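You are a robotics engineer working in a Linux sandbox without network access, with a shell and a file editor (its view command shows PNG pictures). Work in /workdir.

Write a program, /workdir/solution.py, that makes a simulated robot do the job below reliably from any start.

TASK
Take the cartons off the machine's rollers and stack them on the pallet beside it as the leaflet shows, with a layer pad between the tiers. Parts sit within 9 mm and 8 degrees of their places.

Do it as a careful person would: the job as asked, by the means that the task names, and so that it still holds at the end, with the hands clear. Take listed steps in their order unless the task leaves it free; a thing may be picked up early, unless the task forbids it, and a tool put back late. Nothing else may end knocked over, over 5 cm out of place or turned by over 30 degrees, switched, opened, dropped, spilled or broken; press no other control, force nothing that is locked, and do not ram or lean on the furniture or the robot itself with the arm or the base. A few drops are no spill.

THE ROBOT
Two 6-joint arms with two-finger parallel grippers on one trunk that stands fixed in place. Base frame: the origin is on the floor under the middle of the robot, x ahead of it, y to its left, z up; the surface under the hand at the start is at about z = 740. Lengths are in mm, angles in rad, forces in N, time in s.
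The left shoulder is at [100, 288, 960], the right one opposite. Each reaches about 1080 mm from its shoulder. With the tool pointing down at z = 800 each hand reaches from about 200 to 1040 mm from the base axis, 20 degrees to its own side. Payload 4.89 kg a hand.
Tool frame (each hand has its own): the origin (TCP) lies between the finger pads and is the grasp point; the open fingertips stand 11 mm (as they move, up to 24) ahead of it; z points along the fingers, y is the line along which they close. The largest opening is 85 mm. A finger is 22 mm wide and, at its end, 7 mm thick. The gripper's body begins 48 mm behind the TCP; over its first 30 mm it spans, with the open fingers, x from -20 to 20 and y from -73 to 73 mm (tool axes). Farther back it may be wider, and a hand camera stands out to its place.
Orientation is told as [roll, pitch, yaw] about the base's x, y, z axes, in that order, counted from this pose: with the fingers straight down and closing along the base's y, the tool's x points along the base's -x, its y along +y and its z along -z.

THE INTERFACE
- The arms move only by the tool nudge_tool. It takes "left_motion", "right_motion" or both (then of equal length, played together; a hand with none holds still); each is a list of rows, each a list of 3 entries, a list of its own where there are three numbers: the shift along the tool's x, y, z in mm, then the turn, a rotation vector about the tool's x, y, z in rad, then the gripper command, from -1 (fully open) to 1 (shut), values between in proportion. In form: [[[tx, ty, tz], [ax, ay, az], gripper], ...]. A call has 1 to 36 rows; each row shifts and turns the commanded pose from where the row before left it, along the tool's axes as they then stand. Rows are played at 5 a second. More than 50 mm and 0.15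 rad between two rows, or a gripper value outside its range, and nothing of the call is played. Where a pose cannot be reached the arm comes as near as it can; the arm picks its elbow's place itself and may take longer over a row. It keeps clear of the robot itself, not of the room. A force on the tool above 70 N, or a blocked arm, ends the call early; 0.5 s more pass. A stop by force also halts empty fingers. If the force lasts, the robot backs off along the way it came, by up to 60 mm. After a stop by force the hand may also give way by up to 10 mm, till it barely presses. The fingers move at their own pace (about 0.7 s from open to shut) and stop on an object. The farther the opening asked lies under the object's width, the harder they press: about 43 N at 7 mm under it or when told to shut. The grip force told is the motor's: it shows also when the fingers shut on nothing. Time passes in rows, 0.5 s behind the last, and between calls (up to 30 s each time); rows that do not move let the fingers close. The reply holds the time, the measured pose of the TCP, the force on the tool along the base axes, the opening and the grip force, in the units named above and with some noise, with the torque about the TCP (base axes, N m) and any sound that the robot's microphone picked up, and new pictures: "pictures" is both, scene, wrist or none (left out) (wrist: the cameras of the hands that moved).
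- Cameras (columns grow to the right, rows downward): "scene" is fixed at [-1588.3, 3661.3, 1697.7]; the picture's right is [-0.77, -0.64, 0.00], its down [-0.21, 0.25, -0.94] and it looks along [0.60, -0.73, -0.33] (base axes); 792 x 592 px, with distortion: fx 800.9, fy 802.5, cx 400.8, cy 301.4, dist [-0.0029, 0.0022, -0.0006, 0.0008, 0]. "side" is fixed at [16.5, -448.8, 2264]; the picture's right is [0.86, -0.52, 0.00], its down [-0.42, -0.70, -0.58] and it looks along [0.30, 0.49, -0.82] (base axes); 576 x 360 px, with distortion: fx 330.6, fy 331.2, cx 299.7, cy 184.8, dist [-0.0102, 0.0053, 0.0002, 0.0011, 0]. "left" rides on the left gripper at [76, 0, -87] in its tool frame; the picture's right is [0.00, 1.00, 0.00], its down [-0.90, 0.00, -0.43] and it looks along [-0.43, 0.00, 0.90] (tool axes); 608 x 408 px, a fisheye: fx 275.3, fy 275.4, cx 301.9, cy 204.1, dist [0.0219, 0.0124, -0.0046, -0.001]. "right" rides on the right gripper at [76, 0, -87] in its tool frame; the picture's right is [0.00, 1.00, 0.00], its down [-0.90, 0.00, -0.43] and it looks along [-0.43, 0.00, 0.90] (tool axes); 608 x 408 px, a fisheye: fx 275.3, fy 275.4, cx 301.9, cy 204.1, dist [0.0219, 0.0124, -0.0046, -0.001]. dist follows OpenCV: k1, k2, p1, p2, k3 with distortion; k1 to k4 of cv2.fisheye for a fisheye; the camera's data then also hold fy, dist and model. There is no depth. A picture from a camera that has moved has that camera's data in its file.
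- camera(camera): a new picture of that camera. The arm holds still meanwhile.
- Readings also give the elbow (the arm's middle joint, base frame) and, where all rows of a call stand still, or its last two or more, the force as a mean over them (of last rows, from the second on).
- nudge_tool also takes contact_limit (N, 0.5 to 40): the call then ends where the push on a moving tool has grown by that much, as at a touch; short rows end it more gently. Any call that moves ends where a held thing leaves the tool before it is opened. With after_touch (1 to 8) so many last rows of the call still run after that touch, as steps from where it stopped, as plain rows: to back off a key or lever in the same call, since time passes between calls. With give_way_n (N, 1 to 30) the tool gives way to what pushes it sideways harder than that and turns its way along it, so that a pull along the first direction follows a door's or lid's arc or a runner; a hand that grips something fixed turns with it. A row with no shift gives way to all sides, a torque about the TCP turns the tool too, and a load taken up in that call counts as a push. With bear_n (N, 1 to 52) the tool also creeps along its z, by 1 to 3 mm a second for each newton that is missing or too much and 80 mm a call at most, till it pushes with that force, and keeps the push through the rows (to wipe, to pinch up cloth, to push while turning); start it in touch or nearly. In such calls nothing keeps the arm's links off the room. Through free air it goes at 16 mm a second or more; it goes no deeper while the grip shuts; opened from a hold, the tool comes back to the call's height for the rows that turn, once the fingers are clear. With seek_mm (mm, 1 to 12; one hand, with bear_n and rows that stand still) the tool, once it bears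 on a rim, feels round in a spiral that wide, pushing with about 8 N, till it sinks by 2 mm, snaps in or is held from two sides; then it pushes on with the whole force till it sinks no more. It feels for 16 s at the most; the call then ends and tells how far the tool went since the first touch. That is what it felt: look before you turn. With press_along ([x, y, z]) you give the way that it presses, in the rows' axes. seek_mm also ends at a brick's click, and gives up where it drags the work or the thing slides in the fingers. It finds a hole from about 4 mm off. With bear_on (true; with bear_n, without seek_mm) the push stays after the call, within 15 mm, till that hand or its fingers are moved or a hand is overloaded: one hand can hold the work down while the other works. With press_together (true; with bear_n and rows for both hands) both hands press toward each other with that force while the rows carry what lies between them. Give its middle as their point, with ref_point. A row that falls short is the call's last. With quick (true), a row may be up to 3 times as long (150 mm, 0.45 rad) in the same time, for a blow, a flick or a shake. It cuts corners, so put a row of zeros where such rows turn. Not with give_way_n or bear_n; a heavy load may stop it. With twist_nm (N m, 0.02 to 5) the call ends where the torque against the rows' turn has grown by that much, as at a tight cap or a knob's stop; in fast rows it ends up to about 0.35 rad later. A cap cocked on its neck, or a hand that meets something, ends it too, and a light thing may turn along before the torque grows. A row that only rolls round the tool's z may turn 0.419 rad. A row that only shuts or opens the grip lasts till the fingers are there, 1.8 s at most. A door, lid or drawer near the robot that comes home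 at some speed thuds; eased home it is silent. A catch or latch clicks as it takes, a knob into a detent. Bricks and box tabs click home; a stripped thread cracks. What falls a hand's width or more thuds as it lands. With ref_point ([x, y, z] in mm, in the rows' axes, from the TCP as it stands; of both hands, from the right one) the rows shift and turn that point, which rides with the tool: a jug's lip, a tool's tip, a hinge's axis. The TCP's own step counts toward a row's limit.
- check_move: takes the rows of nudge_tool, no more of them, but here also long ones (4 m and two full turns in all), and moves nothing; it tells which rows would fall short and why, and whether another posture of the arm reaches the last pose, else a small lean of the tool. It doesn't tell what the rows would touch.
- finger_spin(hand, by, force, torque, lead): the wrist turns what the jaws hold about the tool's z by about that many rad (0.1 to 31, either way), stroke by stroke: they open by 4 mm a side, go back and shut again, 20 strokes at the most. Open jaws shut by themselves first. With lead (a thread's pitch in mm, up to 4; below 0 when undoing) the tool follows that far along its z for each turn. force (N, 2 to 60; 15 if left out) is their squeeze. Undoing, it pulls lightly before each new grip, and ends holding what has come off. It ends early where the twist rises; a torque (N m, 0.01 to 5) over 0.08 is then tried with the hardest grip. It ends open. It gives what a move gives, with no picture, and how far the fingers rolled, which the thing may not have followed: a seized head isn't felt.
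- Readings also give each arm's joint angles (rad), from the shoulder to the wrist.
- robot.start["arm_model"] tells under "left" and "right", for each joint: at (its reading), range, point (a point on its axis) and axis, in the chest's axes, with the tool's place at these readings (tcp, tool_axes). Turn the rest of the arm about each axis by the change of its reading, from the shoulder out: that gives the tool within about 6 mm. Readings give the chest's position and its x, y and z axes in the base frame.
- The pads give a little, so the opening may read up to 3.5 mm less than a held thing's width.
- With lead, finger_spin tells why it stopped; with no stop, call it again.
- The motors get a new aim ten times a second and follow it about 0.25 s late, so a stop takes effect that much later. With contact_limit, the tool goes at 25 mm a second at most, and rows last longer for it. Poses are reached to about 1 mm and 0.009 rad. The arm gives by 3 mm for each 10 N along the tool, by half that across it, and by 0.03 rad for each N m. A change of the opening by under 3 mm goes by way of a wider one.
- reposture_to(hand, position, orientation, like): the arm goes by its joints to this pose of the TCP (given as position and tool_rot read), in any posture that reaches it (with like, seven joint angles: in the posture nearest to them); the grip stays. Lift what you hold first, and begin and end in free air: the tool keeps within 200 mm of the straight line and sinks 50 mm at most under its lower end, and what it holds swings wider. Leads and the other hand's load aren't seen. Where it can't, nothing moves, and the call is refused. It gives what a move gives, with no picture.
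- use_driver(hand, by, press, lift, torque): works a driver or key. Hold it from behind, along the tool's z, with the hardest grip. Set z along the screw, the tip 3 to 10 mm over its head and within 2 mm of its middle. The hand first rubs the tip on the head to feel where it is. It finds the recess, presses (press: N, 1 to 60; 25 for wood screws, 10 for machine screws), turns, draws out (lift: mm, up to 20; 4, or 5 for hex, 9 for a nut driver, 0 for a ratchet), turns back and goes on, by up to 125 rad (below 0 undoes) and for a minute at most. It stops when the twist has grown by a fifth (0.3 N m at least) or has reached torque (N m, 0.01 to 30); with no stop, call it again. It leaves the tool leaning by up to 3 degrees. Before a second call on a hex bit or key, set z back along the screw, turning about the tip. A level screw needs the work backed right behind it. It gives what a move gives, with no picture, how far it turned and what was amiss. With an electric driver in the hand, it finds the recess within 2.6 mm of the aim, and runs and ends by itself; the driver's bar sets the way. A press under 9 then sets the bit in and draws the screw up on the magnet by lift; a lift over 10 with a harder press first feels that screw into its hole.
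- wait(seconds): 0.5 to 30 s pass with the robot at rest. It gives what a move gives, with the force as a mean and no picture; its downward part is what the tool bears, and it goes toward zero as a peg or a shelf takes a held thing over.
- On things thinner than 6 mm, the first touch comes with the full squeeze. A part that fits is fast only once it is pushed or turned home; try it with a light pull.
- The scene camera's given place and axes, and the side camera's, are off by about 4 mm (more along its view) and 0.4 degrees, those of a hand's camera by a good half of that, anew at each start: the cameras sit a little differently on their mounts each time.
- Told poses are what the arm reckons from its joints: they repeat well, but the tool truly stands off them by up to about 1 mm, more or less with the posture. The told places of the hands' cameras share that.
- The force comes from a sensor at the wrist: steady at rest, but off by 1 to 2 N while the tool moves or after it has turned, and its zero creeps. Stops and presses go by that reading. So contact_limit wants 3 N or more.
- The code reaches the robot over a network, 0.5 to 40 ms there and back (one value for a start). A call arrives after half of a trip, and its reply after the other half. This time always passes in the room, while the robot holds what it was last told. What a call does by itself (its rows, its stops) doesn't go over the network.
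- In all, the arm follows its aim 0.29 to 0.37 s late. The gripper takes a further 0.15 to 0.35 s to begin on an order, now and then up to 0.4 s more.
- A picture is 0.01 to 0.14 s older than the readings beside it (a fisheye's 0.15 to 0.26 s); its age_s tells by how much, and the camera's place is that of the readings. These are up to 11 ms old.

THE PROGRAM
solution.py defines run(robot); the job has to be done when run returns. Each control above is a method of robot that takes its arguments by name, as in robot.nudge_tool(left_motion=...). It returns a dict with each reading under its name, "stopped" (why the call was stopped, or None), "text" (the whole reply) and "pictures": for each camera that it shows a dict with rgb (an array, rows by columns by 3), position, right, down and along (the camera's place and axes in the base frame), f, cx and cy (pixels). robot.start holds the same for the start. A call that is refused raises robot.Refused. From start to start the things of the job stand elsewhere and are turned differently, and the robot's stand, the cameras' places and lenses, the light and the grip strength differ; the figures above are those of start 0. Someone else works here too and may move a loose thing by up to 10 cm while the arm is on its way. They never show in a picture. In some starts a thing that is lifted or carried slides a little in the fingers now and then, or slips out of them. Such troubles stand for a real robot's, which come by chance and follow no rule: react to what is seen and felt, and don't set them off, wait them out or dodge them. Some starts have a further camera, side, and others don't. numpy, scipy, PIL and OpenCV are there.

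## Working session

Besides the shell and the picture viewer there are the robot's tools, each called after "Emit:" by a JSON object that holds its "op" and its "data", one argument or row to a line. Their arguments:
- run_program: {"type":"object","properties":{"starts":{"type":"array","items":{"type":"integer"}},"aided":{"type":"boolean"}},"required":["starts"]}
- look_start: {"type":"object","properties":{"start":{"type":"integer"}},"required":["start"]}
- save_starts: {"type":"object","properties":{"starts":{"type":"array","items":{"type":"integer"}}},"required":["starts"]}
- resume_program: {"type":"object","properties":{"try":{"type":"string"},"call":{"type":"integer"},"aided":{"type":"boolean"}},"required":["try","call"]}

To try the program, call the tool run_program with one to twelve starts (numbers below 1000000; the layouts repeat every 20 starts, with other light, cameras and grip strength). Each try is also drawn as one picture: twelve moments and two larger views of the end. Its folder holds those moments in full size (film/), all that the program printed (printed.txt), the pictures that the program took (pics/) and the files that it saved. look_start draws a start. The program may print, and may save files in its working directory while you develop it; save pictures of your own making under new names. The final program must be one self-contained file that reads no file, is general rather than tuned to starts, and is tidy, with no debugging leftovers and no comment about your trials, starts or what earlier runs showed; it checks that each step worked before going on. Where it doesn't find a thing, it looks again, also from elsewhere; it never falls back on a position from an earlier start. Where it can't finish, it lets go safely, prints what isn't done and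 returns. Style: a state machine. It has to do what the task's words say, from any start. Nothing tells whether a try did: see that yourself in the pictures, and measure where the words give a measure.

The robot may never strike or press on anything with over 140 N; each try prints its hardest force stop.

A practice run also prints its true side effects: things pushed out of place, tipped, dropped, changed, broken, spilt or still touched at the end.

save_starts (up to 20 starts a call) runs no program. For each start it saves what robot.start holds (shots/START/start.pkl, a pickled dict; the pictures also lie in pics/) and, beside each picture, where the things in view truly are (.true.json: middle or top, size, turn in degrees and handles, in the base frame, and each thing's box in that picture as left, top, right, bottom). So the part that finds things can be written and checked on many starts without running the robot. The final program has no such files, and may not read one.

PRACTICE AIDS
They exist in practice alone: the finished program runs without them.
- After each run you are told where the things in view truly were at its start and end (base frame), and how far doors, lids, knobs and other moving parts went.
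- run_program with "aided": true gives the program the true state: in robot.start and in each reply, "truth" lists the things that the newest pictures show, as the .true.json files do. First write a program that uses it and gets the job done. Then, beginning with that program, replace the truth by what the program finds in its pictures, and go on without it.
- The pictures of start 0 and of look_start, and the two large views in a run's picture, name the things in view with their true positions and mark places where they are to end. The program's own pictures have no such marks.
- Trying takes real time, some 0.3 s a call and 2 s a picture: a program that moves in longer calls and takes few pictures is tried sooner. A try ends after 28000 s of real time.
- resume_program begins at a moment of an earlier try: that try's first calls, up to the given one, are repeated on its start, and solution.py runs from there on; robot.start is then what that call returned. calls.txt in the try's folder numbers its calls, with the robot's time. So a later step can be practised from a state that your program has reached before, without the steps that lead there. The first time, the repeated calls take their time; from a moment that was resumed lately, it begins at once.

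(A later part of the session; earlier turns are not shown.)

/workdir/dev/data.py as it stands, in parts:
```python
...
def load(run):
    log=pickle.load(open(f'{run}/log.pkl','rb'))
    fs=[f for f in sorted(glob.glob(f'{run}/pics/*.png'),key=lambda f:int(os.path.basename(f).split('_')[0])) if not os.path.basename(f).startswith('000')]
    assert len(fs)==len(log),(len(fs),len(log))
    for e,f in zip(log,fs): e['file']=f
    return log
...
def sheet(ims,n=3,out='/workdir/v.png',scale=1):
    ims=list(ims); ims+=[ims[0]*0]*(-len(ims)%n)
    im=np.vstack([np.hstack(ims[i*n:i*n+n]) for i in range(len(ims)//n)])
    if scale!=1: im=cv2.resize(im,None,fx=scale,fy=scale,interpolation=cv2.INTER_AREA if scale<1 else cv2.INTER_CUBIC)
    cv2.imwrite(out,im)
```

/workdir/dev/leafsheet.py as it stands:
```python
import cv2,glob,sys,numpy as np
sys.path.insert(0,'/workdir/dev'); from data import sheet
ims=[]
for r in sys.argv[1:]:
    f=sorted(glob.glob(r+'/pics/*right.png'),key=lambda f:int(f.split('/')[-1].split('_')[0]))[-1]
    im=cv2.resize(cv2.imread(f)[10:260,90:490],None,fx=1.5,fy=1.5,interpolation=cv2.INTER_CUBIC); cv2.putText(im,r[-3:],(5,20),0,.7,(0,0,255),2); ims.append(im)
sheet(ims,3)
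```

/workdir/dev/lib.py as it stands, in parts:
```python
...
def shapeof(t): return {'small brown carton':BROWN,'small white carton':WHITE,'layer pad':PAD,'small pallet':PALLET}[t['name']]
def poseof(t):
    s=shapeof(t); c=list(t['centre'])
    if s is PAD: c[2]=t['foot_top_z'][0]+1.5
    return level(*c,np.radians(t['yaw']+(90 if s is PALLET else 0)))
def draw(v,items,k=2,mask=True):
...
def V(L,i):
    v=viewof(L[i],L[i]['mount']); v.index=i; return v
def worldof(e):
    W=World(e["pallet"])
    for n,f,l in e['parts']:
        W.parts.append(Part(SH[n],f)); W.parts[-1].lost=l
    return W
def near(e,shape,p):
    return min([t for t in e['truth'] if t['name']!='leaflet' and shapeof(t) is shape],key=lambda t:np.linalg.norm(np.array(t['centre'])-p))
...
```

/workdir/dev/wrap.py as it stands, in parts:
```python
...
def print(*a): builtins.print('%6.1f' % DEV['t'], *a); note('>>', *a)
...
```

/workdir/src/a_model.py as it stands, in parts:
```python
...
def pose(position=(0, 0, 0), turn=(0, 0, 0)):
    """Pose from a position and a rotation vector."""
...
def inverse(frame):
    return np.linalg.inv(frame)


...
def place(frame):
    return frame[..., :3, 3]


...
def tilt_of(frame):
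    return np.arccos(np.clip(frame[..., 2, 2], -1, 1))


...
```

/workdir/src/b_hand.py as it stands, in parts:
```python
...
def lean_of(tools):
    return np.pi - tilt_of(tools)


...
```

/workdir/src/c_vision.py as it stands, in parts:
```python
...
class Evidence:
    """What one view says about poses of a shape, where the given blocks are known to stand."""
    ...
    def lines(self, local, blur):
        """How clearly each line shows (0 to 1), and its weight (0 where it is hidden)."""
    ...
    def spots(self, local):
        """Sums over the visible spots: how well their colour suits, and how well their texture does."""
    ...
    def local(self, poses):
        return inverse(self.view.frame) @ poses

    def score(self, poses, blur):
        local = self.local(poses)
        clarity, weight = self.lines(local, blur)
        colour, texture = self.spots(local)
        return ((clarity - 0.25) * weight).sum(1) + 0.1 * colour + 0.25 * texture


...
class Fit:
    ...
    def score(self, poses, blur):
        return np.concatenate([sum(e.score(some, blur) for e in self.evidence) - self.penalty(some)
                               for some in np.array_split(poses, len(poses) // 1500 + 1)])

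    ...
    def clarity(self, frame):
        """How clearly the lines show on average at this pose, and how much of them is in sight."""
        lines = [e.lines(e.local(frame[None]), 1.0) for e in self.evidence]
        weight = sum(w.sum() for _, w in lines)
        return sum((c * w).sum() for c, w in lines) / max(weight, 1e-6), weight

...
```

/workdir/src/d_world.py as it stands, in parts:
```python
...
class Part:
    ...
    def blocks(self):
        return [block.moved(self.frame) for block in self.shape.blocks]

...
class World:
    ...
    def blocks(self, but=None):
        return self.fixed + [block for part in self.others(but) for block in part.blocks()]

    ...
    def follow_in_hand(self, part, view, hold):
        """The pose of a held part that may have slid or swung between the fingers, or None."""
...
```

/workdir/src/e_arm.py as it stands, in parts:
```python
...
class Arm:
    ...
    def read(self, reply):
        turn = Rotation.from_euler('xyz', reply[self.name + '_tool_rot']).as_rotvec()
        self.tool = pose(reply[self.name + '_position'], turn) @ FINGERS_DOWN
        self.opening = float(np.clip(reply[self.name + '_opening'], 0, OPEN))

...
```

View /workdir/v.png

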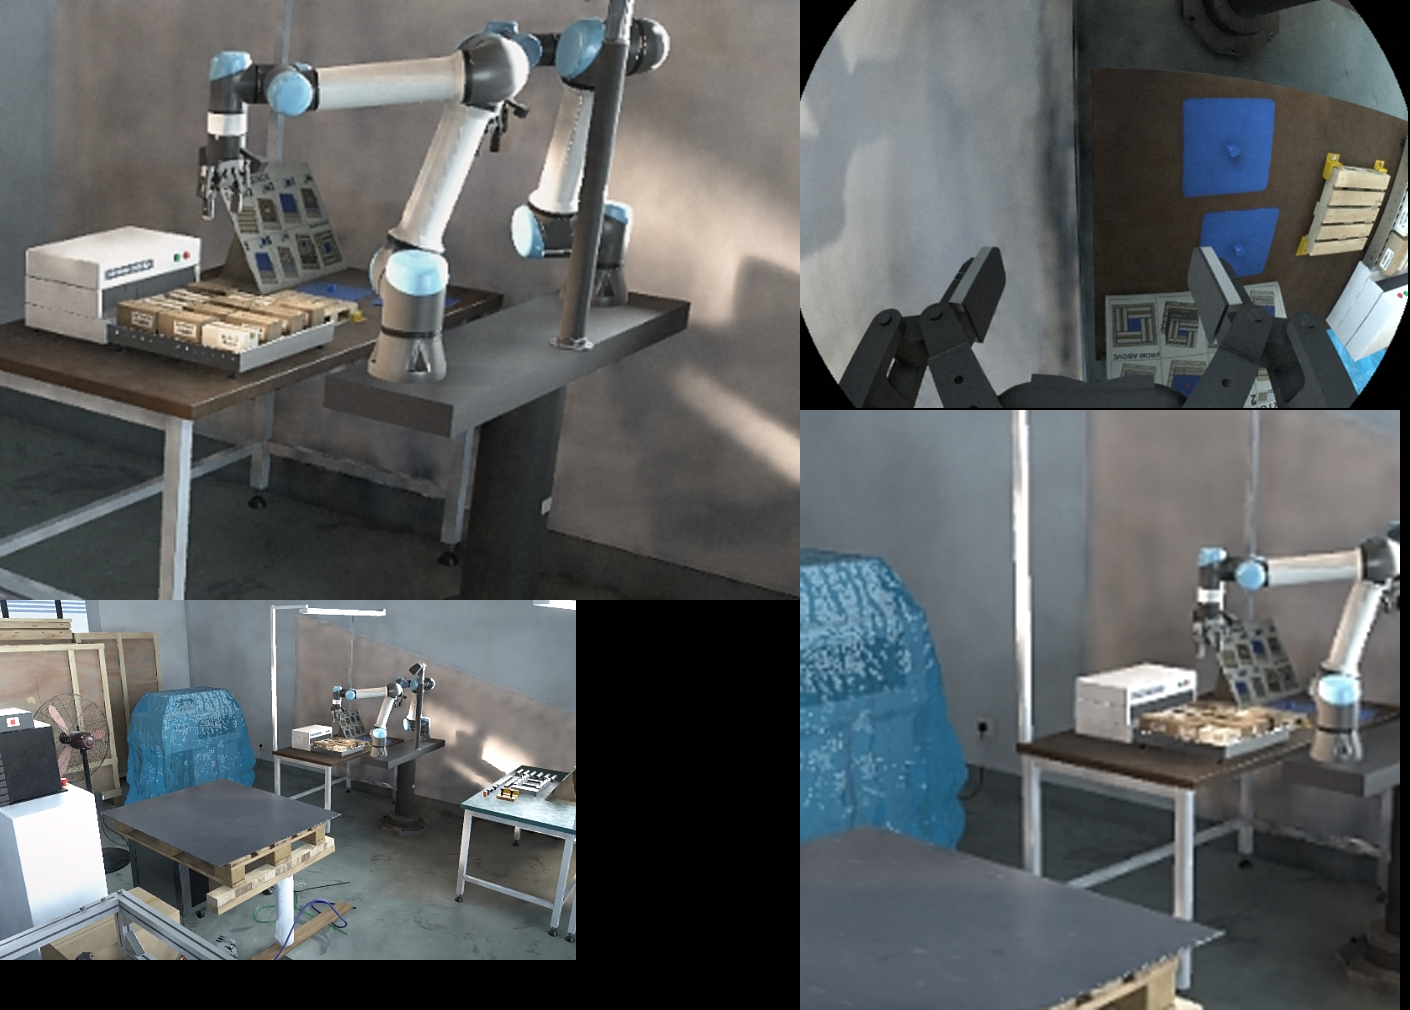

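```bash
cd /workdir
awk '$1>165 && $1<222' runs/013_start110/out.txt | cut -c1-190; echo; awk '$1>275 && $1<295' runs/013_start110/out.txt | cut -c1-190
```

```text
 170.7   hold 28 1.3 [ 0.9 -0.  10.8] pitch 0.2 err [ 0.1  0.4 -0.9] yaw -0.0 tilt 0/0
 170.7 CARRY call 123 cpu 28
 176.3   hold 29 1.0 [ 0.6  0.3 10.1] pitch 0.8 err [1.2 1.1 0.1] yaw 0.4 tilt 1/0
 180.2   hold 30 34.8 [15.2 -0.2 31.6] pitch 25.0 err [  1.5  15.9 -21.5] yaw -0.9 tilt 25/0
 180.2 >> The brown carton has slid in the fingers.
 180.2 CARRY call 131 cpu 29
 183.8   hold 31 6.7 [16.1  0.2 25. ] pitch 24.7 err [  1.    8.6 -20.6] yaw -1.0 tilt 0/25
 183.8 >> The brown carton has slid in the fingers.
 183.8 CARRY call 135 cpu 30
 186.3   hold 32 2.0 [17.3  0.4 24.1] pitch 26.0 err [  1.1  10.2 -19.5] yaw -1.0 tilt 1/25
 186.3   target brown [-57.  27. 802.] yaw -90 tilt 0 lean 0.45
 186.3 SET_DOWN call 139 cpu 30
 190.5 >> The brown carton touched 6 mm early.
 192.3   hold 33 3.0 [17.6  0.3 21.4] pitch 24.5 err [  1.5  11.5 -18.1] yaw -0.6 tilt 1/26
 192.3   dz 23.1
 192.3 CARRY call 143 cpu 30
 195.3   hold 34 3.5 [21.1  0.3 21.6] pitch 24.8 err [  0.8  14.7 -19.2] yaw -1.0 tilt 1/24
 195.3 >> The brown carton has slid in the fingers.
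 195.3 CARRY call 147 cpu 31
 198.1   hold 35 0.9 [21.2 -0.1 20.9] pitch 24.6 err [  0.5  15.  -18.8] yaw -1.2 tilt 0/25
 198.1   target brown [-57.  27. 802.] yaw -90 tilt 0 lean 0.43
 198.1 SET_DOWN call 151 cpu 31
 202.0 >> The brown carton touched 9 mm early.
 203.8   hold 36 1.8 [20.1  0.2 21.6] pitch 23.5 err [  0.8  13.9 -19. ] yaw -0.7 tilt 1/25
 203.8   dz 24.2
 203.8 CARRY call 155 cpu 32
 210.2   hold 37 7.0 [23.2 -0.4 22.4] pitch 30.0 err [-14.5  -0.  -20.6] yaw -1.0 tilt 7/24
 210.2 >> The brown carton has slid in the fingers.
 210.2 CARRY call 159 cpu 33
 213.2   hold 38 0.9 [22.9 -0.3 23.2] pitch 29.7 err [-11.2  -0.  -22.9] yaw -0.5 tilt 1/30
 213.2   target brown [ -60. -190.  764.] yaw 0 tilt 0 lean 0.52
 213.2 SET_DOWN call 163 cpu 33
 215.8   dz 4.4
 215.8 RELEASE call 164 cpu 33
 218.5 INSPECT call 166 cpu 33
 219.5   follow [39] brown [ -41.8 -183.7  764. ] yaw -0 tilt 0 moved 19.3 cl 0.60/34 err [ 3.2  3.3 -2. ] yaw -0.2 tilt 0/6
 219.5   follow [39] pad [ -93.1 -276.7  741.5] yaw -3 tilt 0 moved 2.9 cl 0.72/9 err [3.1 1.2 0. ] yaw 0.2 tilt 0/0
 219.5 CHOOSE call 168 cpu 34

 275.4   hold 46 1.5 [-9.1  0.4 10.4] pitch -0.3 err [ 1.7  1.4 -0.1] yaw 0.4 tilt 1/0
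 282.0   hold 47 4.5 [-9.2  0.3 14.5] pitch -2.1 err [-0.1  0.6 -4.6] yaw -0.1 tilt 3/1
 282.0 >> The brown carton has slid in the fingers.
 282.0 CARRY call 205 cpu 37
 284.8   hold 48 5.1 [-9.4  0.2 10.1] pitch 0.6 err [0.3 0.6 0.8] yaw 0.3 tilt 3/3
 284.8 >> The brown carton has slid in the fingers.
 284.8 CARRY call 209 cpu 38
 287.3   hold 49 0.6 [-9.2  0.3  9.6] pitch 0.7 err [0.3 1.5 1. ] yaw 0.2 tilt 0/0
 287.3   target brown [ 27.  57. 802.] yaw -180 tilt 0 lean 0.01
 287.3 SET_DOWN call 213 cpu 38
 291.6   dz 0.8
 291.6 RELEASE call 214 cpu 38
 294.6 INSPECT call 216 cpu 38
```

```bash
cd /workdir && awk '$1>190 && $1<232' runs/013_start111/out.txt | cut -c1-190; echo; awk '$1>360 && $1<425' runs/013_start111/out.txt | cut -c1-190
```

```text
 191.4   hold 31 1.5 [-9.7  0.5  9.3] pitch -1.3 err [1.  0.2 0.8] yaw -0.4 tilt 1/0
 191.4 CARRY call 137 cpu 25
 197.0   hold 32 1.7 [-8.9  0.7  9.4] pitch 0.2 err [ 0.5 -0.2  0.3] yaw -0.2 tilt 2/1
 203.4   hold 33 1.9 [-9.5  0.   9.6] pitch -1.5 err [ 0.2 -0.5  0.6] yaw -0.6 tilt 0/1
 203.4   target brown [ 27.  57. 802.] yaw 180 tilt 0 lean 0.03
 203.4 SET_DOWN call 145 cpu 26
 206.3 >> The brown carton touched 35 mm early.
 208.2   hold 34 3.1 [-9.9  0.1 11.9] pitch -3.5 err [ 0.6 -0.7  0.7] yaw -0.1 tilt 2/2
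 208.2   dz 48.1
 208.2 CARRY call 149 cpu 27
 211.0   hold 35 0.4 [-10.    0.2  11.8] pitch -3.3 err [ 0.4 -0.6  0.8] yaw -0.2 tilt 0/1
 211.0   target brown [ 27.  57. 802.] yaw 180 tilt 0 lean 0.06
 211.0 SET_DOWN call 153 cpu 27
 214.2 >> The brown carton touched 33 mm early.
 216.1   hold 36 0.7 [-9.6 -0.1 12.1] pitch -3.7 err [ 0.8 -0.8  0.2] yaw -0.1 tilt 0/1
 216.1   dz 47.3
 216.1 CARRY call 157 cpu 28
 218.9   hold 37 0.3 [-9.5 -0.1 11.9] pitch -3.4 err [ 0.5 -0.7  0.7] yaw -0.2 tilt 1/1
 218.9   target brown [ 27.  57. 802.] yaw 180 tilt 0 lean 0.06
 218.9 SET_DOWN call 161 cpu 28
 223.3   dz 1.5
 223.3 RELEASE call 162 cpu 28
 226.0 INSPECT call 164 cpu 28
 227.1   follow [38] brown [ 26.7  57.3 802. ] yaw 179 tilt 0 moved 0.6 cl 0.78/30 err [ 1.1 -0.7  0. ] yaw -0.7 tilt 0/0
 227.1   follow [38] brown [-57.6  26.6 802. ] yaw -90 tilt 0 moved 0.8 cl 0.71/29 err [ 0.6 -0.2  0. ] yaw -0.1 tilt 0/0
 227.1   follow [38] brown [ 56.4 -27.8 802. ] yaw -90 tilt 0 moved 0.6 cl 0.61/27 err [ 0.5 -1.   0. ] yaw -0.5 tilt 0/0
 227.1 CHOOSE call 166 cpu 29
 227.1 CHECK_LAYER call 166 cpu 29
 230.6   follow [39] brown [-26.9 -57.9 802. ] yaw 179 tilt 0 moved 1.3 cl 0.74/29 err [-0.  -0.8  0. ] yaw -0.5 tilt 0/0
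 230.6   follow [39] brown [ 26.3  57.2 802. ] yaw 179 tilt 0 moved 0.5 cl 0.68/32 err [ 0.6 -0.8  0. ] yaw -0.8 tilt 0/0
 230.6   follow [39] brown [-57.4  26.9 802. ] yaw -90 tilt 0 moved 0.4 cl 0.71/29 err [0.8 0.2 0. ] yaw 0.0 tilt 0/0
 230.6   follow [39] brown [ 56.3 -28.2 802. ] yaw -91 tilt 0 moved 0.5 cl 0.67/31 err [ 0.4 -1.4  0. ] yaw -0.6 tilt 0/0
 230.6 CHOOSE call 170 cpu 29

 363.7   follow [60] brown [ 98.  467.1 816. ] yaw -179 tilt 0 moved 0.9 cl 0.70/29 err [ 1.8 -0.2  0. ] yaw -0.0 tilt 0/0
 363.7   follow [60] white [ 95.4 382.8 812. ] yaw 179 tilt 0 moved 2.5 cl 0.77/32 err [-1.1 -0.5  0. ] yaw -0.6 tilt 0/0
 363.7 GRASP call 264 cpu 38
 370.6   hold 61 2.0 [11.7  0.1  9.3] pitch 0.8 err [-0.2 -0.5  1. ] yaw -0.1 tilt 1/0
 370.6 CARRY call 269 cpu 38
 373.2 STOPPED stopped in row 9 (left hand): the held thing left the tool; the commanded pose is now the measured one
 373.2 >> The brown carton slipped out of the fingers.
 373.2 RECOVER call 271 cpu 38
 374.5 CHOOSE call 273 cpu 38
 374.5 SEARCH call 273 cpu 38
 393.2   search [62, 63, 64, 65] brown carton ('51.0', 'brown [100.9 464.7 817.2] yaw -178 tilt 1', 'cl 0.62/133', 'err [ 0.7 -0.7  1.2] yaw -0.1 tilt 1/0')
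 393.2   follow [62, 63, 64, 65] brown [100.9 464.6 817.2] yaw -178 tilt 1 moved 0.0 cl 0.62/133 err [ 0.7 -0.7  1.2] yaw -0.1 tilt 1/0
 393.2   follow [62, 63, 64, 65] white [ 97.3 382.7 812. ] yaw 179 tilt 0 moved 1.8 cl 0.61/141 err [ 0.8 -0.6  0. ] yaw -0.6 tilt 0/0
 393.2   follow [62, 63, 64, 65] white [ 97.3 298.4 812. ] yaw -1 tilt 0 moved 0.8 cl 0.62/123 err [ 0.5 -0.9  0. ] yaw -0.4 tilt 0/0
 393.2   follow [62, 63, 64, 65] brown [100.9 464.6 817.2] yaw -178 tilt 1 moved 0.0 cl 0.62/133 err [ 0.7 -0.7  1.2] yaw -0.1 tilt 1/0
 393.2   follow [62, 63, 64, 65] white [ 97.2 382.7 812. ] yaw 179 tilt 0 moved 0.0 cl 0.61/141 err [ 0.7 -0.6  0. ] yaw -0.6 tilt 0/0
 393.2   follow [62, 63, 64, 65] white [ 97.2 298.4 812. ] yaw -1 tilt 0 moved 0.1 cl 0.62/123 err [ 0.4 -0.9  0. ] yaw -0.5 tilt 0/0
 393.2 CHOOSE call 289 cpu 44
 393.2   plan left brown [100.9 464.6 817.2] yaw -178 tilt 1 hold [10. -0. 10.] open 68.0 lean 0.01 0.00 yaw 0.03 -0.00 -> brown [-27.  57. 853.] yaw 180 tilt 0
 393.2 APPROACH call 290 cpu 44
 404.1   follow [66] brown [100.1 465.  817.2] yaw -178 tilt 1 moved 0.9 cl 0.67/29 err [-0.1 -0.3  1.2] yaw -0.2 tilt 1/0
 404.1   follow [66] white [ 95.9 382.6 812. ] yaw 179 tilt 0 moved 1.4 cl 0.73/33 err [-0.6 -0.7  0. ] yaw -0.6 tilt 0/0
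 404.1 GRASP call 293 cpu 44
 411.2   hold 67 2.4 [ 9.4 -0.  11.6] pitch -1.9 err [ 0.9 -0.5  0. ] yaw -0.1 tilt 2/0
 411.2 CARRY call 298 cpu 45
 416.3   hold 68 1.7 [ 9.3 -0.1  9.9] pitch -2.4 err [ 0.3 -0.8  1.5] yaw -0.5 tilt 1/2
 422.7   hold 69 1.5 [ 9.  -0.5 10.4] pitch -0.9 err [ 0.5 -1.1  0.9] yaw -0.5 tilt 1/2
 422.7   target brown [-27.  57. 853.] yaw 180 tilt 0 lean 0.02
 422.7 SET_DOWN call 306 cpu 46
```

```bash
cd /workdir && cat dev/data.py dev/bench_hold.py && cat > /tmp/t1.py <<'EOF'
exec(open('/workdir/dev/lib.py').read())
L=load('runs/013_start110'); ims=[]
for i in (29,30,31):
    e=L[i]; v=V(L,i); W=worldof(e); k,hold=e['held']; part=W.parts[k]
    true=v.tool@L[29]['held'][1]; false=v.tool@L[32]['held'][1]
    f=W.fit(part.shape,[v],part,None,False)
    for T in (true,false):
        ev=f.evidence[0]; loc=ev.local(T[None]); c,w=ev.lines(loc,0.6); col,tex=ev.spots(loc)
        print(i,'%.2f'%f.score(T[None],0.6)[0],'lines %.2f'%((c-.25)*w).sum(),'col %.2f tex %.2f'%(.1*col[0],.25*tex[0]),'cl %.2f/%.1f'%f.clarity(T))
        ims.append(draw(v,[(part.shape,T,W.blocks(part))],2,False)[150:816,250:950])
sheet(ims,2)
EOF
OMP_NUM_THREADS=1 python3 /tmp/t1.py
```

```text
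import pickle,glob,json,cv2,numpy as np,os
def load(run):
    log=pickle.load(open(f'{run}/log.pkl','rb'))
    fs=[f for f in sorted(glob.glob(f'{run}/pics/*.png'),key=lambda f:int(os.path.basename(f).split('_')[0])) if not os.path.basename(f).startswith('000')]
    assert len(fs)==len(log),(len(fs),len(log))
    for e,f in zip(log,fs): e['file']=f
    return log
def pic(e):
    p=json.load(open(e['file'][:-3]+'json'))
    for k in('position','right','down','along','dist'): p[k]=np.array(p[k],float)
    p['rgb']=cv2.imread(e['file'])[:,:,::-1].copy(); return p
def sheet(ims,n=3,out='/workdir/v.png',scale=1):
    ims=list(ims); ims+=[ims[0]*0]*(-len(ims)%n)
    im=np.vstack([np.hstack(ims[i*n:i*n+n]) for i in range(len(ims)//n)])
    if scale!=1: im=cv2.resize(im,None,fx=scale,fy=scale,interpolation=cv2.INTER_AREA if scale<1 else cv2.INTER_CUBIC)
    cv2.imwrite(out,im)
exec(open('/workdir/dev/lib.py').read())
for r in sys.argv[1:]:
    L=load(r); E=[]; last=None; t0=time.time()
    for i,e in enumerate(L):
        if not e['held']: continue
        W=worldof(e); part=W.parts[e['held'][0]]; v=V(L,i); t=near(e,part.shape,e['p']); T=poseof(t)
        if e['tag']=='GRASP': last=inverse(v.tool)@T; last=last@level(0,0,0,0); last[1,3]=0
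        f=W.follow_in_hand(part,v,last)
        if f is None: print(i,'NONE'); continue
        d=v.tool[:3,:3].T@(place(f)-place(T)); tl=np.degrees(tilt_of(f)); cl=W.fit(part.shape,[v],part).clarity(f)
        E.append(np.r_[d,tl-t['tilt'],cl[0],part.shape is PAD])
        if np.abs(d).max()>2.5 or abs(tl-t['tilt'])>1.8: print(' ',i,e['tag'],part.shape.name,d,'tilt %.1f/%d'%(tl,t['tilt']),'cl %.2f/%.0f'%cl)
    E=np.array(E)
    for k in (0,1):
        A=E[E[:,5]==k]
        if len(A): print(r,'pad' if k else 'carton',len(A),'mean',A[:,:4].mean(0),'std',A[:,:4].std(0),'mincl %.2f'%A[:,4].min(),'%.2fs'%((time.time()-t0)/len(E)))
29 -0.84 lines -0.70 col 0.16 tex -0.30 cl 0.46/32.6
29 5.37 lines 5.83 col -0.34 tex -0.12 cl 0.54/31.3
30 1.41 lines 1.26 col 0.50 tex -0.35 cl 0.54/32.1
30 0.96 lines 0.99 col 0.07 tex -0.10 cl 0.49/31.3
31 -2.65 lines -1.51 col -0.78 tex -0.36 cl 0.58/32.6
31 6.24 lines 6.76 col -0.68 tex 0.16 cl 0.51/31.3
```

View /workdir/v.png

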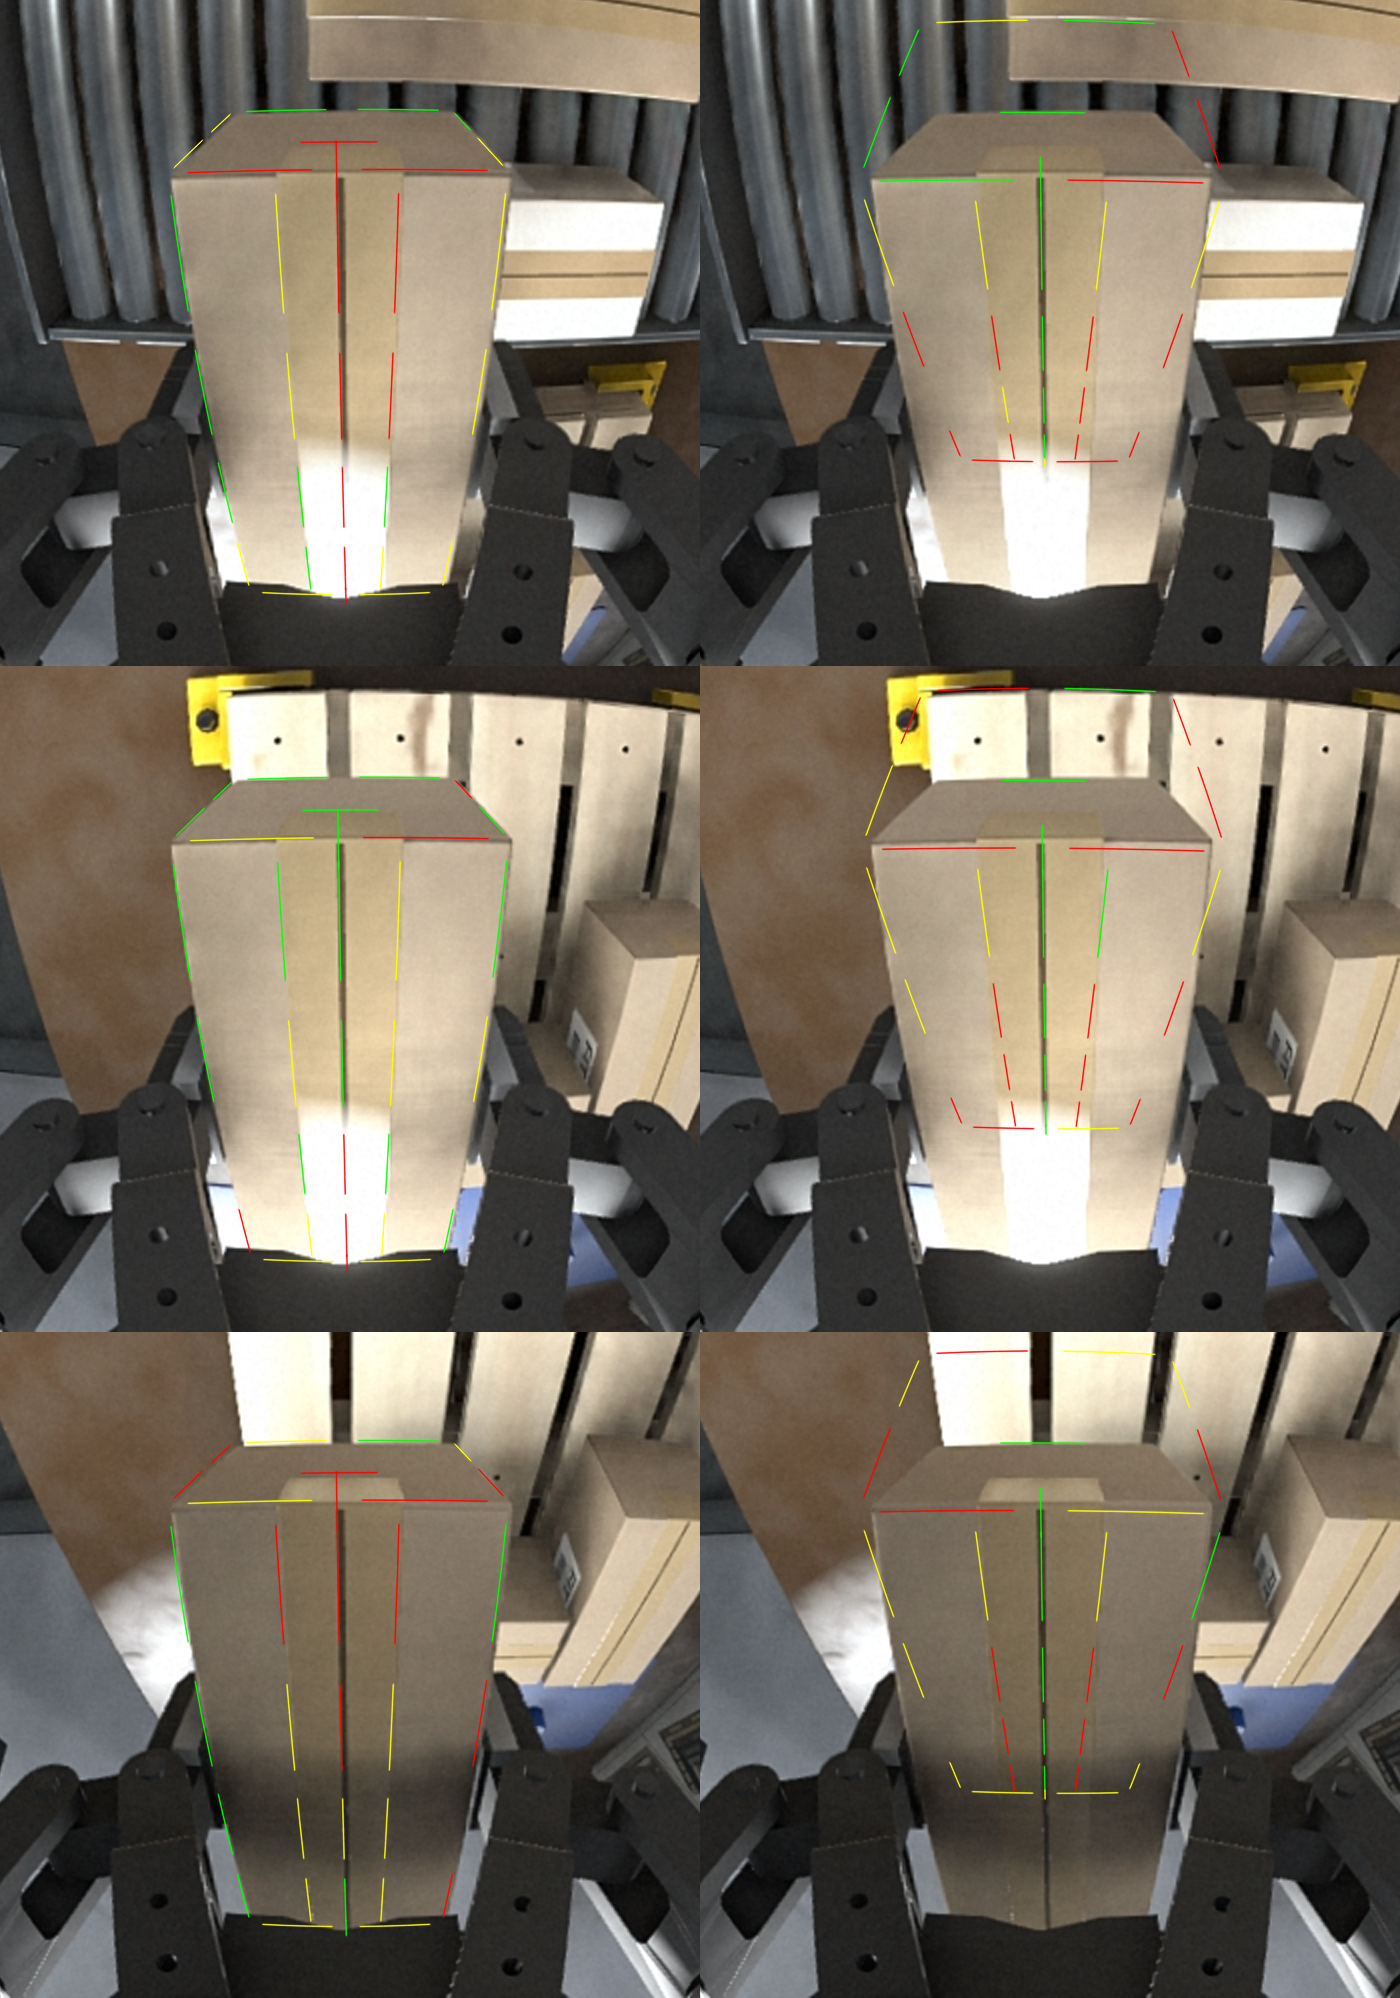

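```bash
cd /workdir && awk '$1>212 && $1<275' runs/013_start114/out.txt | cut -c1-190; echo; awk '$1>388 && $1<402' runs/013_start114/out.txt | cut -c1-190; grep -h -E "CHECK |SOUND|NONE" runs/013_*/out.txt | cut -c1-200; python3 dev/leafsheet.py runs/013_start110 runs/013_start111 runs/013_start112 runs/013_start114
```

```text
 212.8   plan right pad [ 101.1 -229.   741.5] yaw -17 tilt 0 hold [ 0.  0. 28.] open 50.0 lean 0.00 0.00 yaw -0.30 0.00 -> pad [  0.    0.  827.5] yaw 0 tilt 0
 212.8 APPROACH call 152 cpu 26
 219.9   follow [35] pad [ 101.2 -228.4  741.5] yaw -17 tilt 0 moved 0.7 cl 0.69/17 err [-0.4  0.4  0. ] yaw -0.1 tilt 0/0
 219.9 GRASP call 155 cpu 26
 225.3 >> The fingers did not close on the pad.
 228.2 CHOOSE call 160 cpu 26
 228.2 SEARCH call 160 cpu 26
 245.8   search [36, 37, 38, 39] pad ('34.8', 'pad [ 124.9 -275.2  741.5] yaw 73 tilt 0', 'cl 0.68/71', 'err [-0.6  0.5  0. ] yaw 0.6 tilt 0/0')
 245.8   follow [36, 37, 38, 39] pad [ 124.9 -275.2  741.5] yaw 73 tilt 0 moved 0.0 cl 0.68/71 err [-0.6  0.5  0. ] yaw 0.6 tilt 0/0
 245.8   follow [36, 37, 38, 39] pad [ 124.9 -275.2  741.5] yaw 73 tilt 0 moved 0.0 cl 0.68/71 err [-0.6  0.5  0. ] yaw 0.5 tilt 0/0
 245.8 CHOOSE call 176 cpu 31
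 245.8 CHECK_LAYER call 176 cpu 31
 254.9   follow [40] brown [ 29.6  56.2 802. ] yaw 180 tilt 0 moved 0.8 cl 0.57/28 err [ 0.7 -0.2  0. ] yaw -0.0 tilt 0/0
 254.9   follow [40] brown [-25.7 -56.5 802. ] yaw -180 tilt 0 moved 0.5 cl 0.58/31 err [-0.4  0.   0. ] yaw 0.3 tilt 0/0
 254.9   follow [40] brown [-57.6  25.8 802. ] yaw -90 tilt 0 moved 0.4 cl 0.61/29 err [-0.4 -0.7  0. ] yaw 0.1 tilt 0/0
 254.9   follow [40] brown [ 55.7 -28.  802. ] yaw -90 tilt 0 moved 0.3 cl 0.59/31 err [-0.1 -0.3  0. ] yaw 0.0 tilt 0/0
 254.9 CHOOSE call 180 cpu 32
 254.9   plan right pad [-108.3 -296.1  741.5] yaw 91 tilt 0 hold [ 0.  0. 28.] open 50.0 lean 0.00 0.00 yaw 0.01 0.00 -> pad [  0.    0.  827.5] yaw 90 tilt 0
 254.9 APPROACH call 181 cpu 32
 260.9   follow [41] pad [-109.3 -295.7  741.5] yaw 91 tilt 0 moved 1.1 cl 0.69/17 err [-0.8  0.8  0. ] yaw -0.3 tilt 0/0
 260.9 GRASP call 184 cpu 32
 267.8   hold 42 0.7 [ 0.4 -0.1 28.4] pitch -0.2 err [-1.1 -0.2 -0.3] yaw -0.3 tilt 0/0
 267.8 CARRY call 189 cpu 32
 272.6   hold 43 0.8 [-0.2  0.  28.6] pitch -0.5 err [-0.6  0.1  1.1] yaw 0.2 tilt 1/1
 272.6   target pad [  0.    0.  827.5] yaw 90 tilt 0 lean 0.01
 272.6 SET_DOWN call 193 cpu 33

 390.1   hold 62 1.7 [11.4 -0.2  9.3] pitch -0.4 err [-1.4  0.   0.8] yaw 0.5 tilt 1/0
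 390.1 CARRY call 278 cpu 40
 395.4   hold 63 3.0 [ 9.4 -0.1  9.8] pitch 1.9 err [-0.2  0.1  0.2] yaw 0.3 tilt 2/1
 395.4 >> The brown carton has slid in the fingers.
 395.4 CARRY call 282 cpu 41
 398.2   hold 64 3.0 [10.7  0.   8.5] pitch -0.6 err [-0.2  0.8  1.8] yaw -0.3 tilt 2/1
  73.1   follow [10, 11, 12, 13] NONE brown [ 98.5 298.4 816. ] yaw -1 tilt 0 cl 0.19/113 err [ 1.4 84.8  0. ] yaw -2.3 tilt 0/0
  73.1   follow [10, 11, 12, 13] NONE brown [ 98.4 298.4 816. ] yaw 179 tilt 0 cl 0.18/106 err [ 1.4 84.8  0. ] yaw -2.3 tilt 0/0
  73.1   follow [10, 11, 12, 13] NONE brown [100.3 298.4 816. ] yaw 178 tilt 0 cl 0.17/106 err [ 3.2 84.7  0. ] yaw -2.5 tilt 0/0
  72.4   follow [10, 11, 12, 13] NONE brown [-138.6  215.   828. ] yaw -0 tilt 0 cl 0.16/64 err [ 0.3  0.5 12. ] yaw -0.2 tilt 0/0
```

View /workdir/v.png

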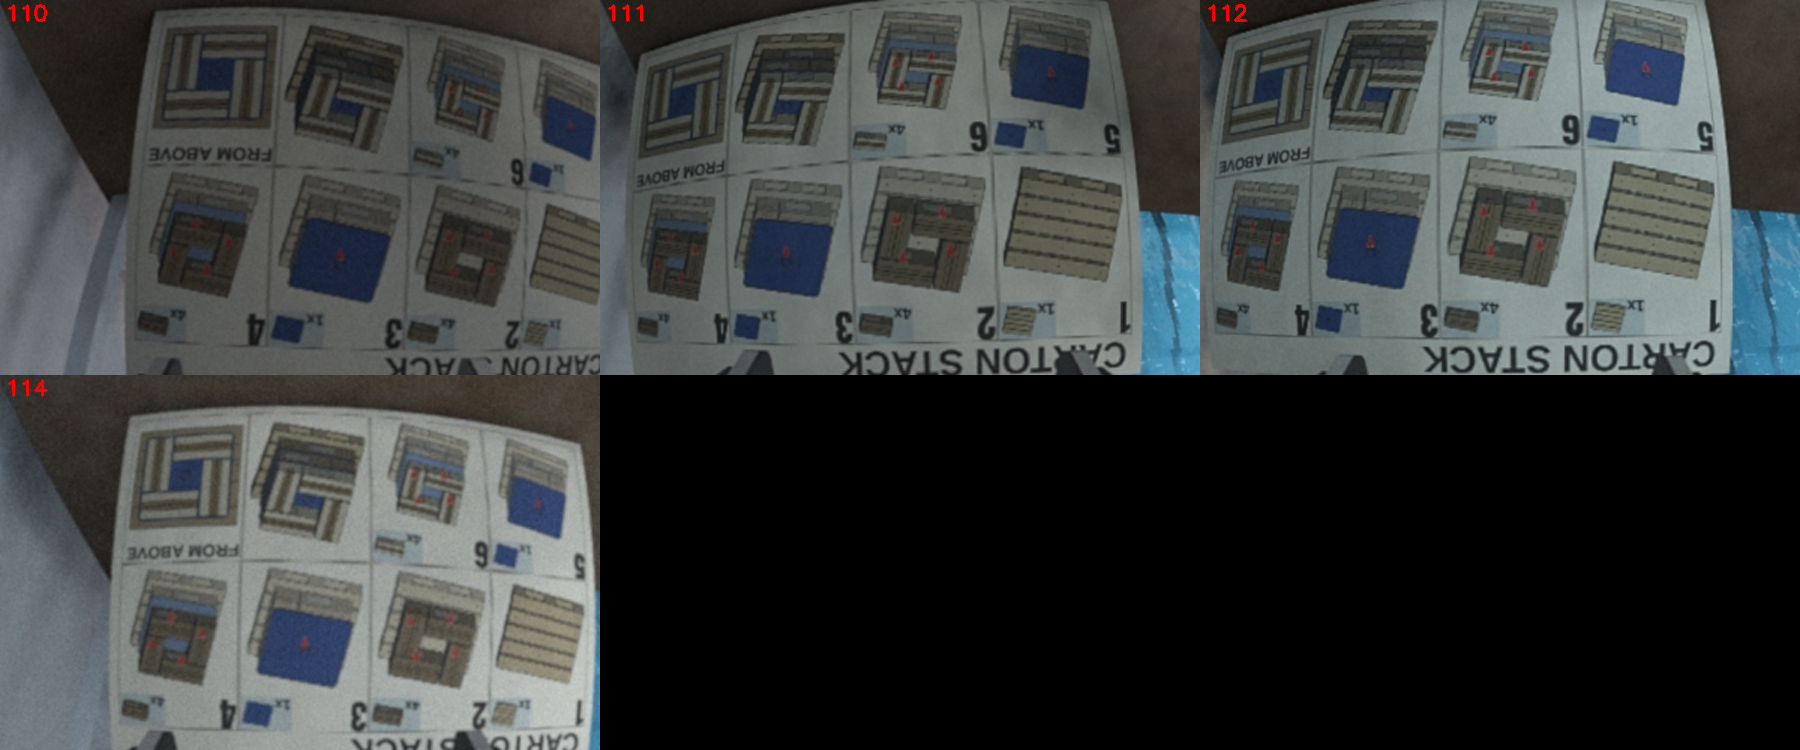

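```bash
cd /workdir && cat > dev/bench_hold.py <<'EOF'
exec(open('/workdir/dev/lib.py').read())
import os
if os.environ.get('PATCH'): exec(open(os.environ['PATCH']).read())
R=np.random.default_rng(1)
def truepose(e,t,v):
    T=poseof(t)
    if shapeof(t) is PAD: return T
    opts=[T@pose(turn=(0,s*np.radians(t['tilt']),0)) for s in (-1,1)]
    f=Fit(shapeof(t),[Evidence(v,shapeof(t))]); return opts[int(np.argmax(f.score(np.array(opts),2.0)))]
for r in sys.argv[1:]:
    L=load(r); E=[]; t0=time.time(); bad=[0,0]
    for i,e in enumerate(L):
        if not e['held'] or not e['truth']: continue
        W=worldof(e); part=W.parts[e['held'][0]]; v=V(L,i); t=near(e,part.shape,e['p']); T=truepose(e,t,v)
        if part.shape is PAD and not os.environ.get('PADS'): continue
        hold=inverse(v.tool)@T; hold[1,3]=0
        pinch=pose((0,0,10)); slid=pinch@pose((R.uniform(-15,15),0,R.uniform(-12,4)),(0,R.uniform(-.7,.7),0))@inverse(pinch)@hold
        for k,prior in enumerate((hold,slid)):
            f=W.follow_in_hand(part,v,prior)
            if f is None: print(' ',i,k,'NONE'); bad[k]+=1; continue
            d=v.tool[:3,:3].T@(place(f)-place(T)); tl=np.degrees(tilt_of(f))
            if np.abs(d).max()>3.5 or abs(tl-t['tilt'])>3.5: bad[k]+=1; print(' ',i,k,e['tag'],part.shape.name[:5],d,'tilt %.1f/%d'%(tl,t['tilt']))
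            elif k==0: E.append(np.r_[d,tl-t['tilt']])
    E=np.array(E); print(r,len(E),'bad',bad,'mean',E.mean(0),'std',E.std(0),'%.2fs'%((time.time()-t0)/len(E)/2))
EOF
cat > dev/bh.sh <<'EOF'
export OMP_NUM_THREADS=1
python3 dev/bench_hold.py runs/011_start100 runs/011_start105 runs/013_start110 runs/011_start104 > /tmp/a.txt 2>&1 &
python3 dev/bench_hold.py runs/011_start109 runs/013_start111 runs/013_start114 > /tmp/b.txt 2>&1; wait; cat /tmp/a.txt /tmp/b.txt
EOF
time sh dev/bh.sh
```

```text
runs/011_start100 18 bad [0, 0] mean [ 0.7  0.1 -0.1 -0.1] std [0.4 0.7 0.7 0.6] 0.50s
  74 1 GRASP brown [-0.6  1.4 -3.6] tilt 3.4/0
runs/011_start105 37 bad [0, 1] mean [0.5 0.4 0.  0.2] std [0.5 0.4 1.1 0.6] 0.49s
  29 1 CARRY brown [24.5  1.4  2.9] tilt 28.2/0
  31 0 CARRY brown [6.2 0.1 5.3] tilt 17.7/25
  32 0 CARRY brown [-1.9  0.8 19.4] tilt 5.0/25
  32 1 CARRY brown [43.   1.3  7.9] tilt 74.4/25
  33 0 SET_DOWN brown [18.7  1.4 13.3] tilt 0.1/26
  33 1 SET_DOWN brown [18.7  1.  16.4] tilt 1.3/26
  34 0 CARRY brown [ 28.4   1.6 -13.9] tilt 67.0/24
  34 1 CARRY brown [21.9  1.1  1.4] tilt 83.8/24
  36 0 SET_DOWN brown [20.6  1.2 15.4] tilt 3.5/25
  36 1 SET_DOWN brown [27.8  1.3 -0.6] tilt 76.1/25
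  47 1 CARRY brown [0.1 0.  3.4] tilt 4.8/1
  48 0 CARRY brown [-0.   0.7  4. ] tilt 0.3/3
  48 1 CARRY brown [-0.2  0.7  4.2] tilt 0.4/3
  49 0 CARRY brown [4.3 1.4 1.2] tilt 3.3/0
runs/013_start110 41 bad [7, 7] mean [0.3 1.  0.8 0.2] std [1.  0.5 0.8 0.8] 0.58s
  33 1 GRASP brown [-2.5  0.3 -3. ] tilt 5.0/0
  165 1 GRASP brown [ 3.5  1.  -6.1] tilt 3.9/0
  172 1 GRASP brown [ 7.4  1.1 -4.5] tilt 8.4/0
  202 1 GRASP brown [15.1  0.7 -0.6] tilt 2.5/0
runs/011_start104 41 bad [0, 4] mean [-0.1  0.6  0.6  0.8] std [0.7 0.4 0.5 0.6] 0.51s
runs/011_start109 3 bad [0, 0] mean [0.6 0.2 0.4 0.2] std [0.2 0.4 0.4 0.1] 0.52s
  58 1 CARRY brown [-2.1  0.3 -4.9] tilt 4.9/0
runs/013_start111 41 bad [0, 1] mean [-0.6  0.3 -0.1  0.2] std [0.4 0.6 0.8 0.8] 0.48s
  26 1 CARRY brown [ 7.6  0.4 -4.8] tilt 7.1/0
  64 1 CARRY brown [-7.4 -0.3  0. ] tilt 4.3/1
runs/013_start114 37 bad [0, 2] mean [1.  0.2 0.4 0.4] std [0.8 0.3 0.7 0.7] 0.51s
real	2m24.017s
user	3m37.666s
sys	0m4.888s
```

```bash
cd /workdir && cat > /tmp/mk.py <<'EOF'
import sys
full,cap,seam,end,base=sys.argv[1:6]
open(sys.argv[6],'w').write(f'''
_src=open('/workdir/src/c_vision.py').read()
_src=_src.replace("np.minimum(span / 12, 1) * seen.mean(1)","np.minimum(span / {full}, {cap}) * seen.mean(1)").replace("(clarity - 0.25)","(clarity - {base})")
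exec(_src)
for _s in (BROWN,WHITE):
    _s.weight=np.where(_s.kind==SEAM,{seam},np.where(_s.kind==SEAM_END,{end},_s.weight))
''')
EOF
cat > /tmp/t2.py <<'EOF'
exec(open('/workdir/dev/lib.py').read())
import os
L=load('runs/013_start110')
for i in (29,30,31,32,33,34,35,36,37,38):
    e=L[i]; v=V(L,i); W=worldof(e); k,hold=e['held']; part=W.parts[k]; t=near(e,part.shape,e['p'])
    print(i,t['centre'],t['yaw'],t['tilt'],'in tool',place(inverse(v.tool)@poseof(t)),'lean',np.degrees(lean_of(v.tool)))
EOF
OMP_NUM_THREADS=1 python3 /tmp/t2.py
```

```text
29 [570.0, 82.0, 882.0] -90.0 0 in tool [-0.4 -0.9 10.3] lean 0.41711931395431523
30 [575.0, -105.0, 868.0] -90.0 0 in tool [-0.7 -1.4 10.1] lean 0.28647889756543093
31 [576.0, -107.0, 894.0] -89.0 25 in tool [-0.4 -1.   9.9] lean 24.867357274142453
32 [576.0, -111.0, 888.0] -89.0 25 in tool [-0.1 -0.9 10.8] lean 25.039236886417104
33 [578.0, -115.0, 843.0] -89.0 26 in tool [-0.6 -1.5 10.2] lean 25.72604282976593
34 [577.0, -114.0, 886.0] -89.0 24 in tool [-0.1 -0.7 10.2] lean 24.30108886423018
35 [576.0, -117.0, 887.0] -89.0 25 in tool [-0.2 -0.9 10. ] lean 24.69753351937072
36 [576.0, -118.0, 845.0] -89.0 25 in tool [-0.5 -0.9 10.2] lean 24.697533519370744
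37 [589.0, -323.0, 804.0] 1.0 24 in tool [ 1.6 -0.5  9.3] lean 23.43397382085066
38 [589.0, -322.0, 812.0] 1.0 30 in tool [ 1.8 -0.3  9. ] lean 29.969717164233813
```

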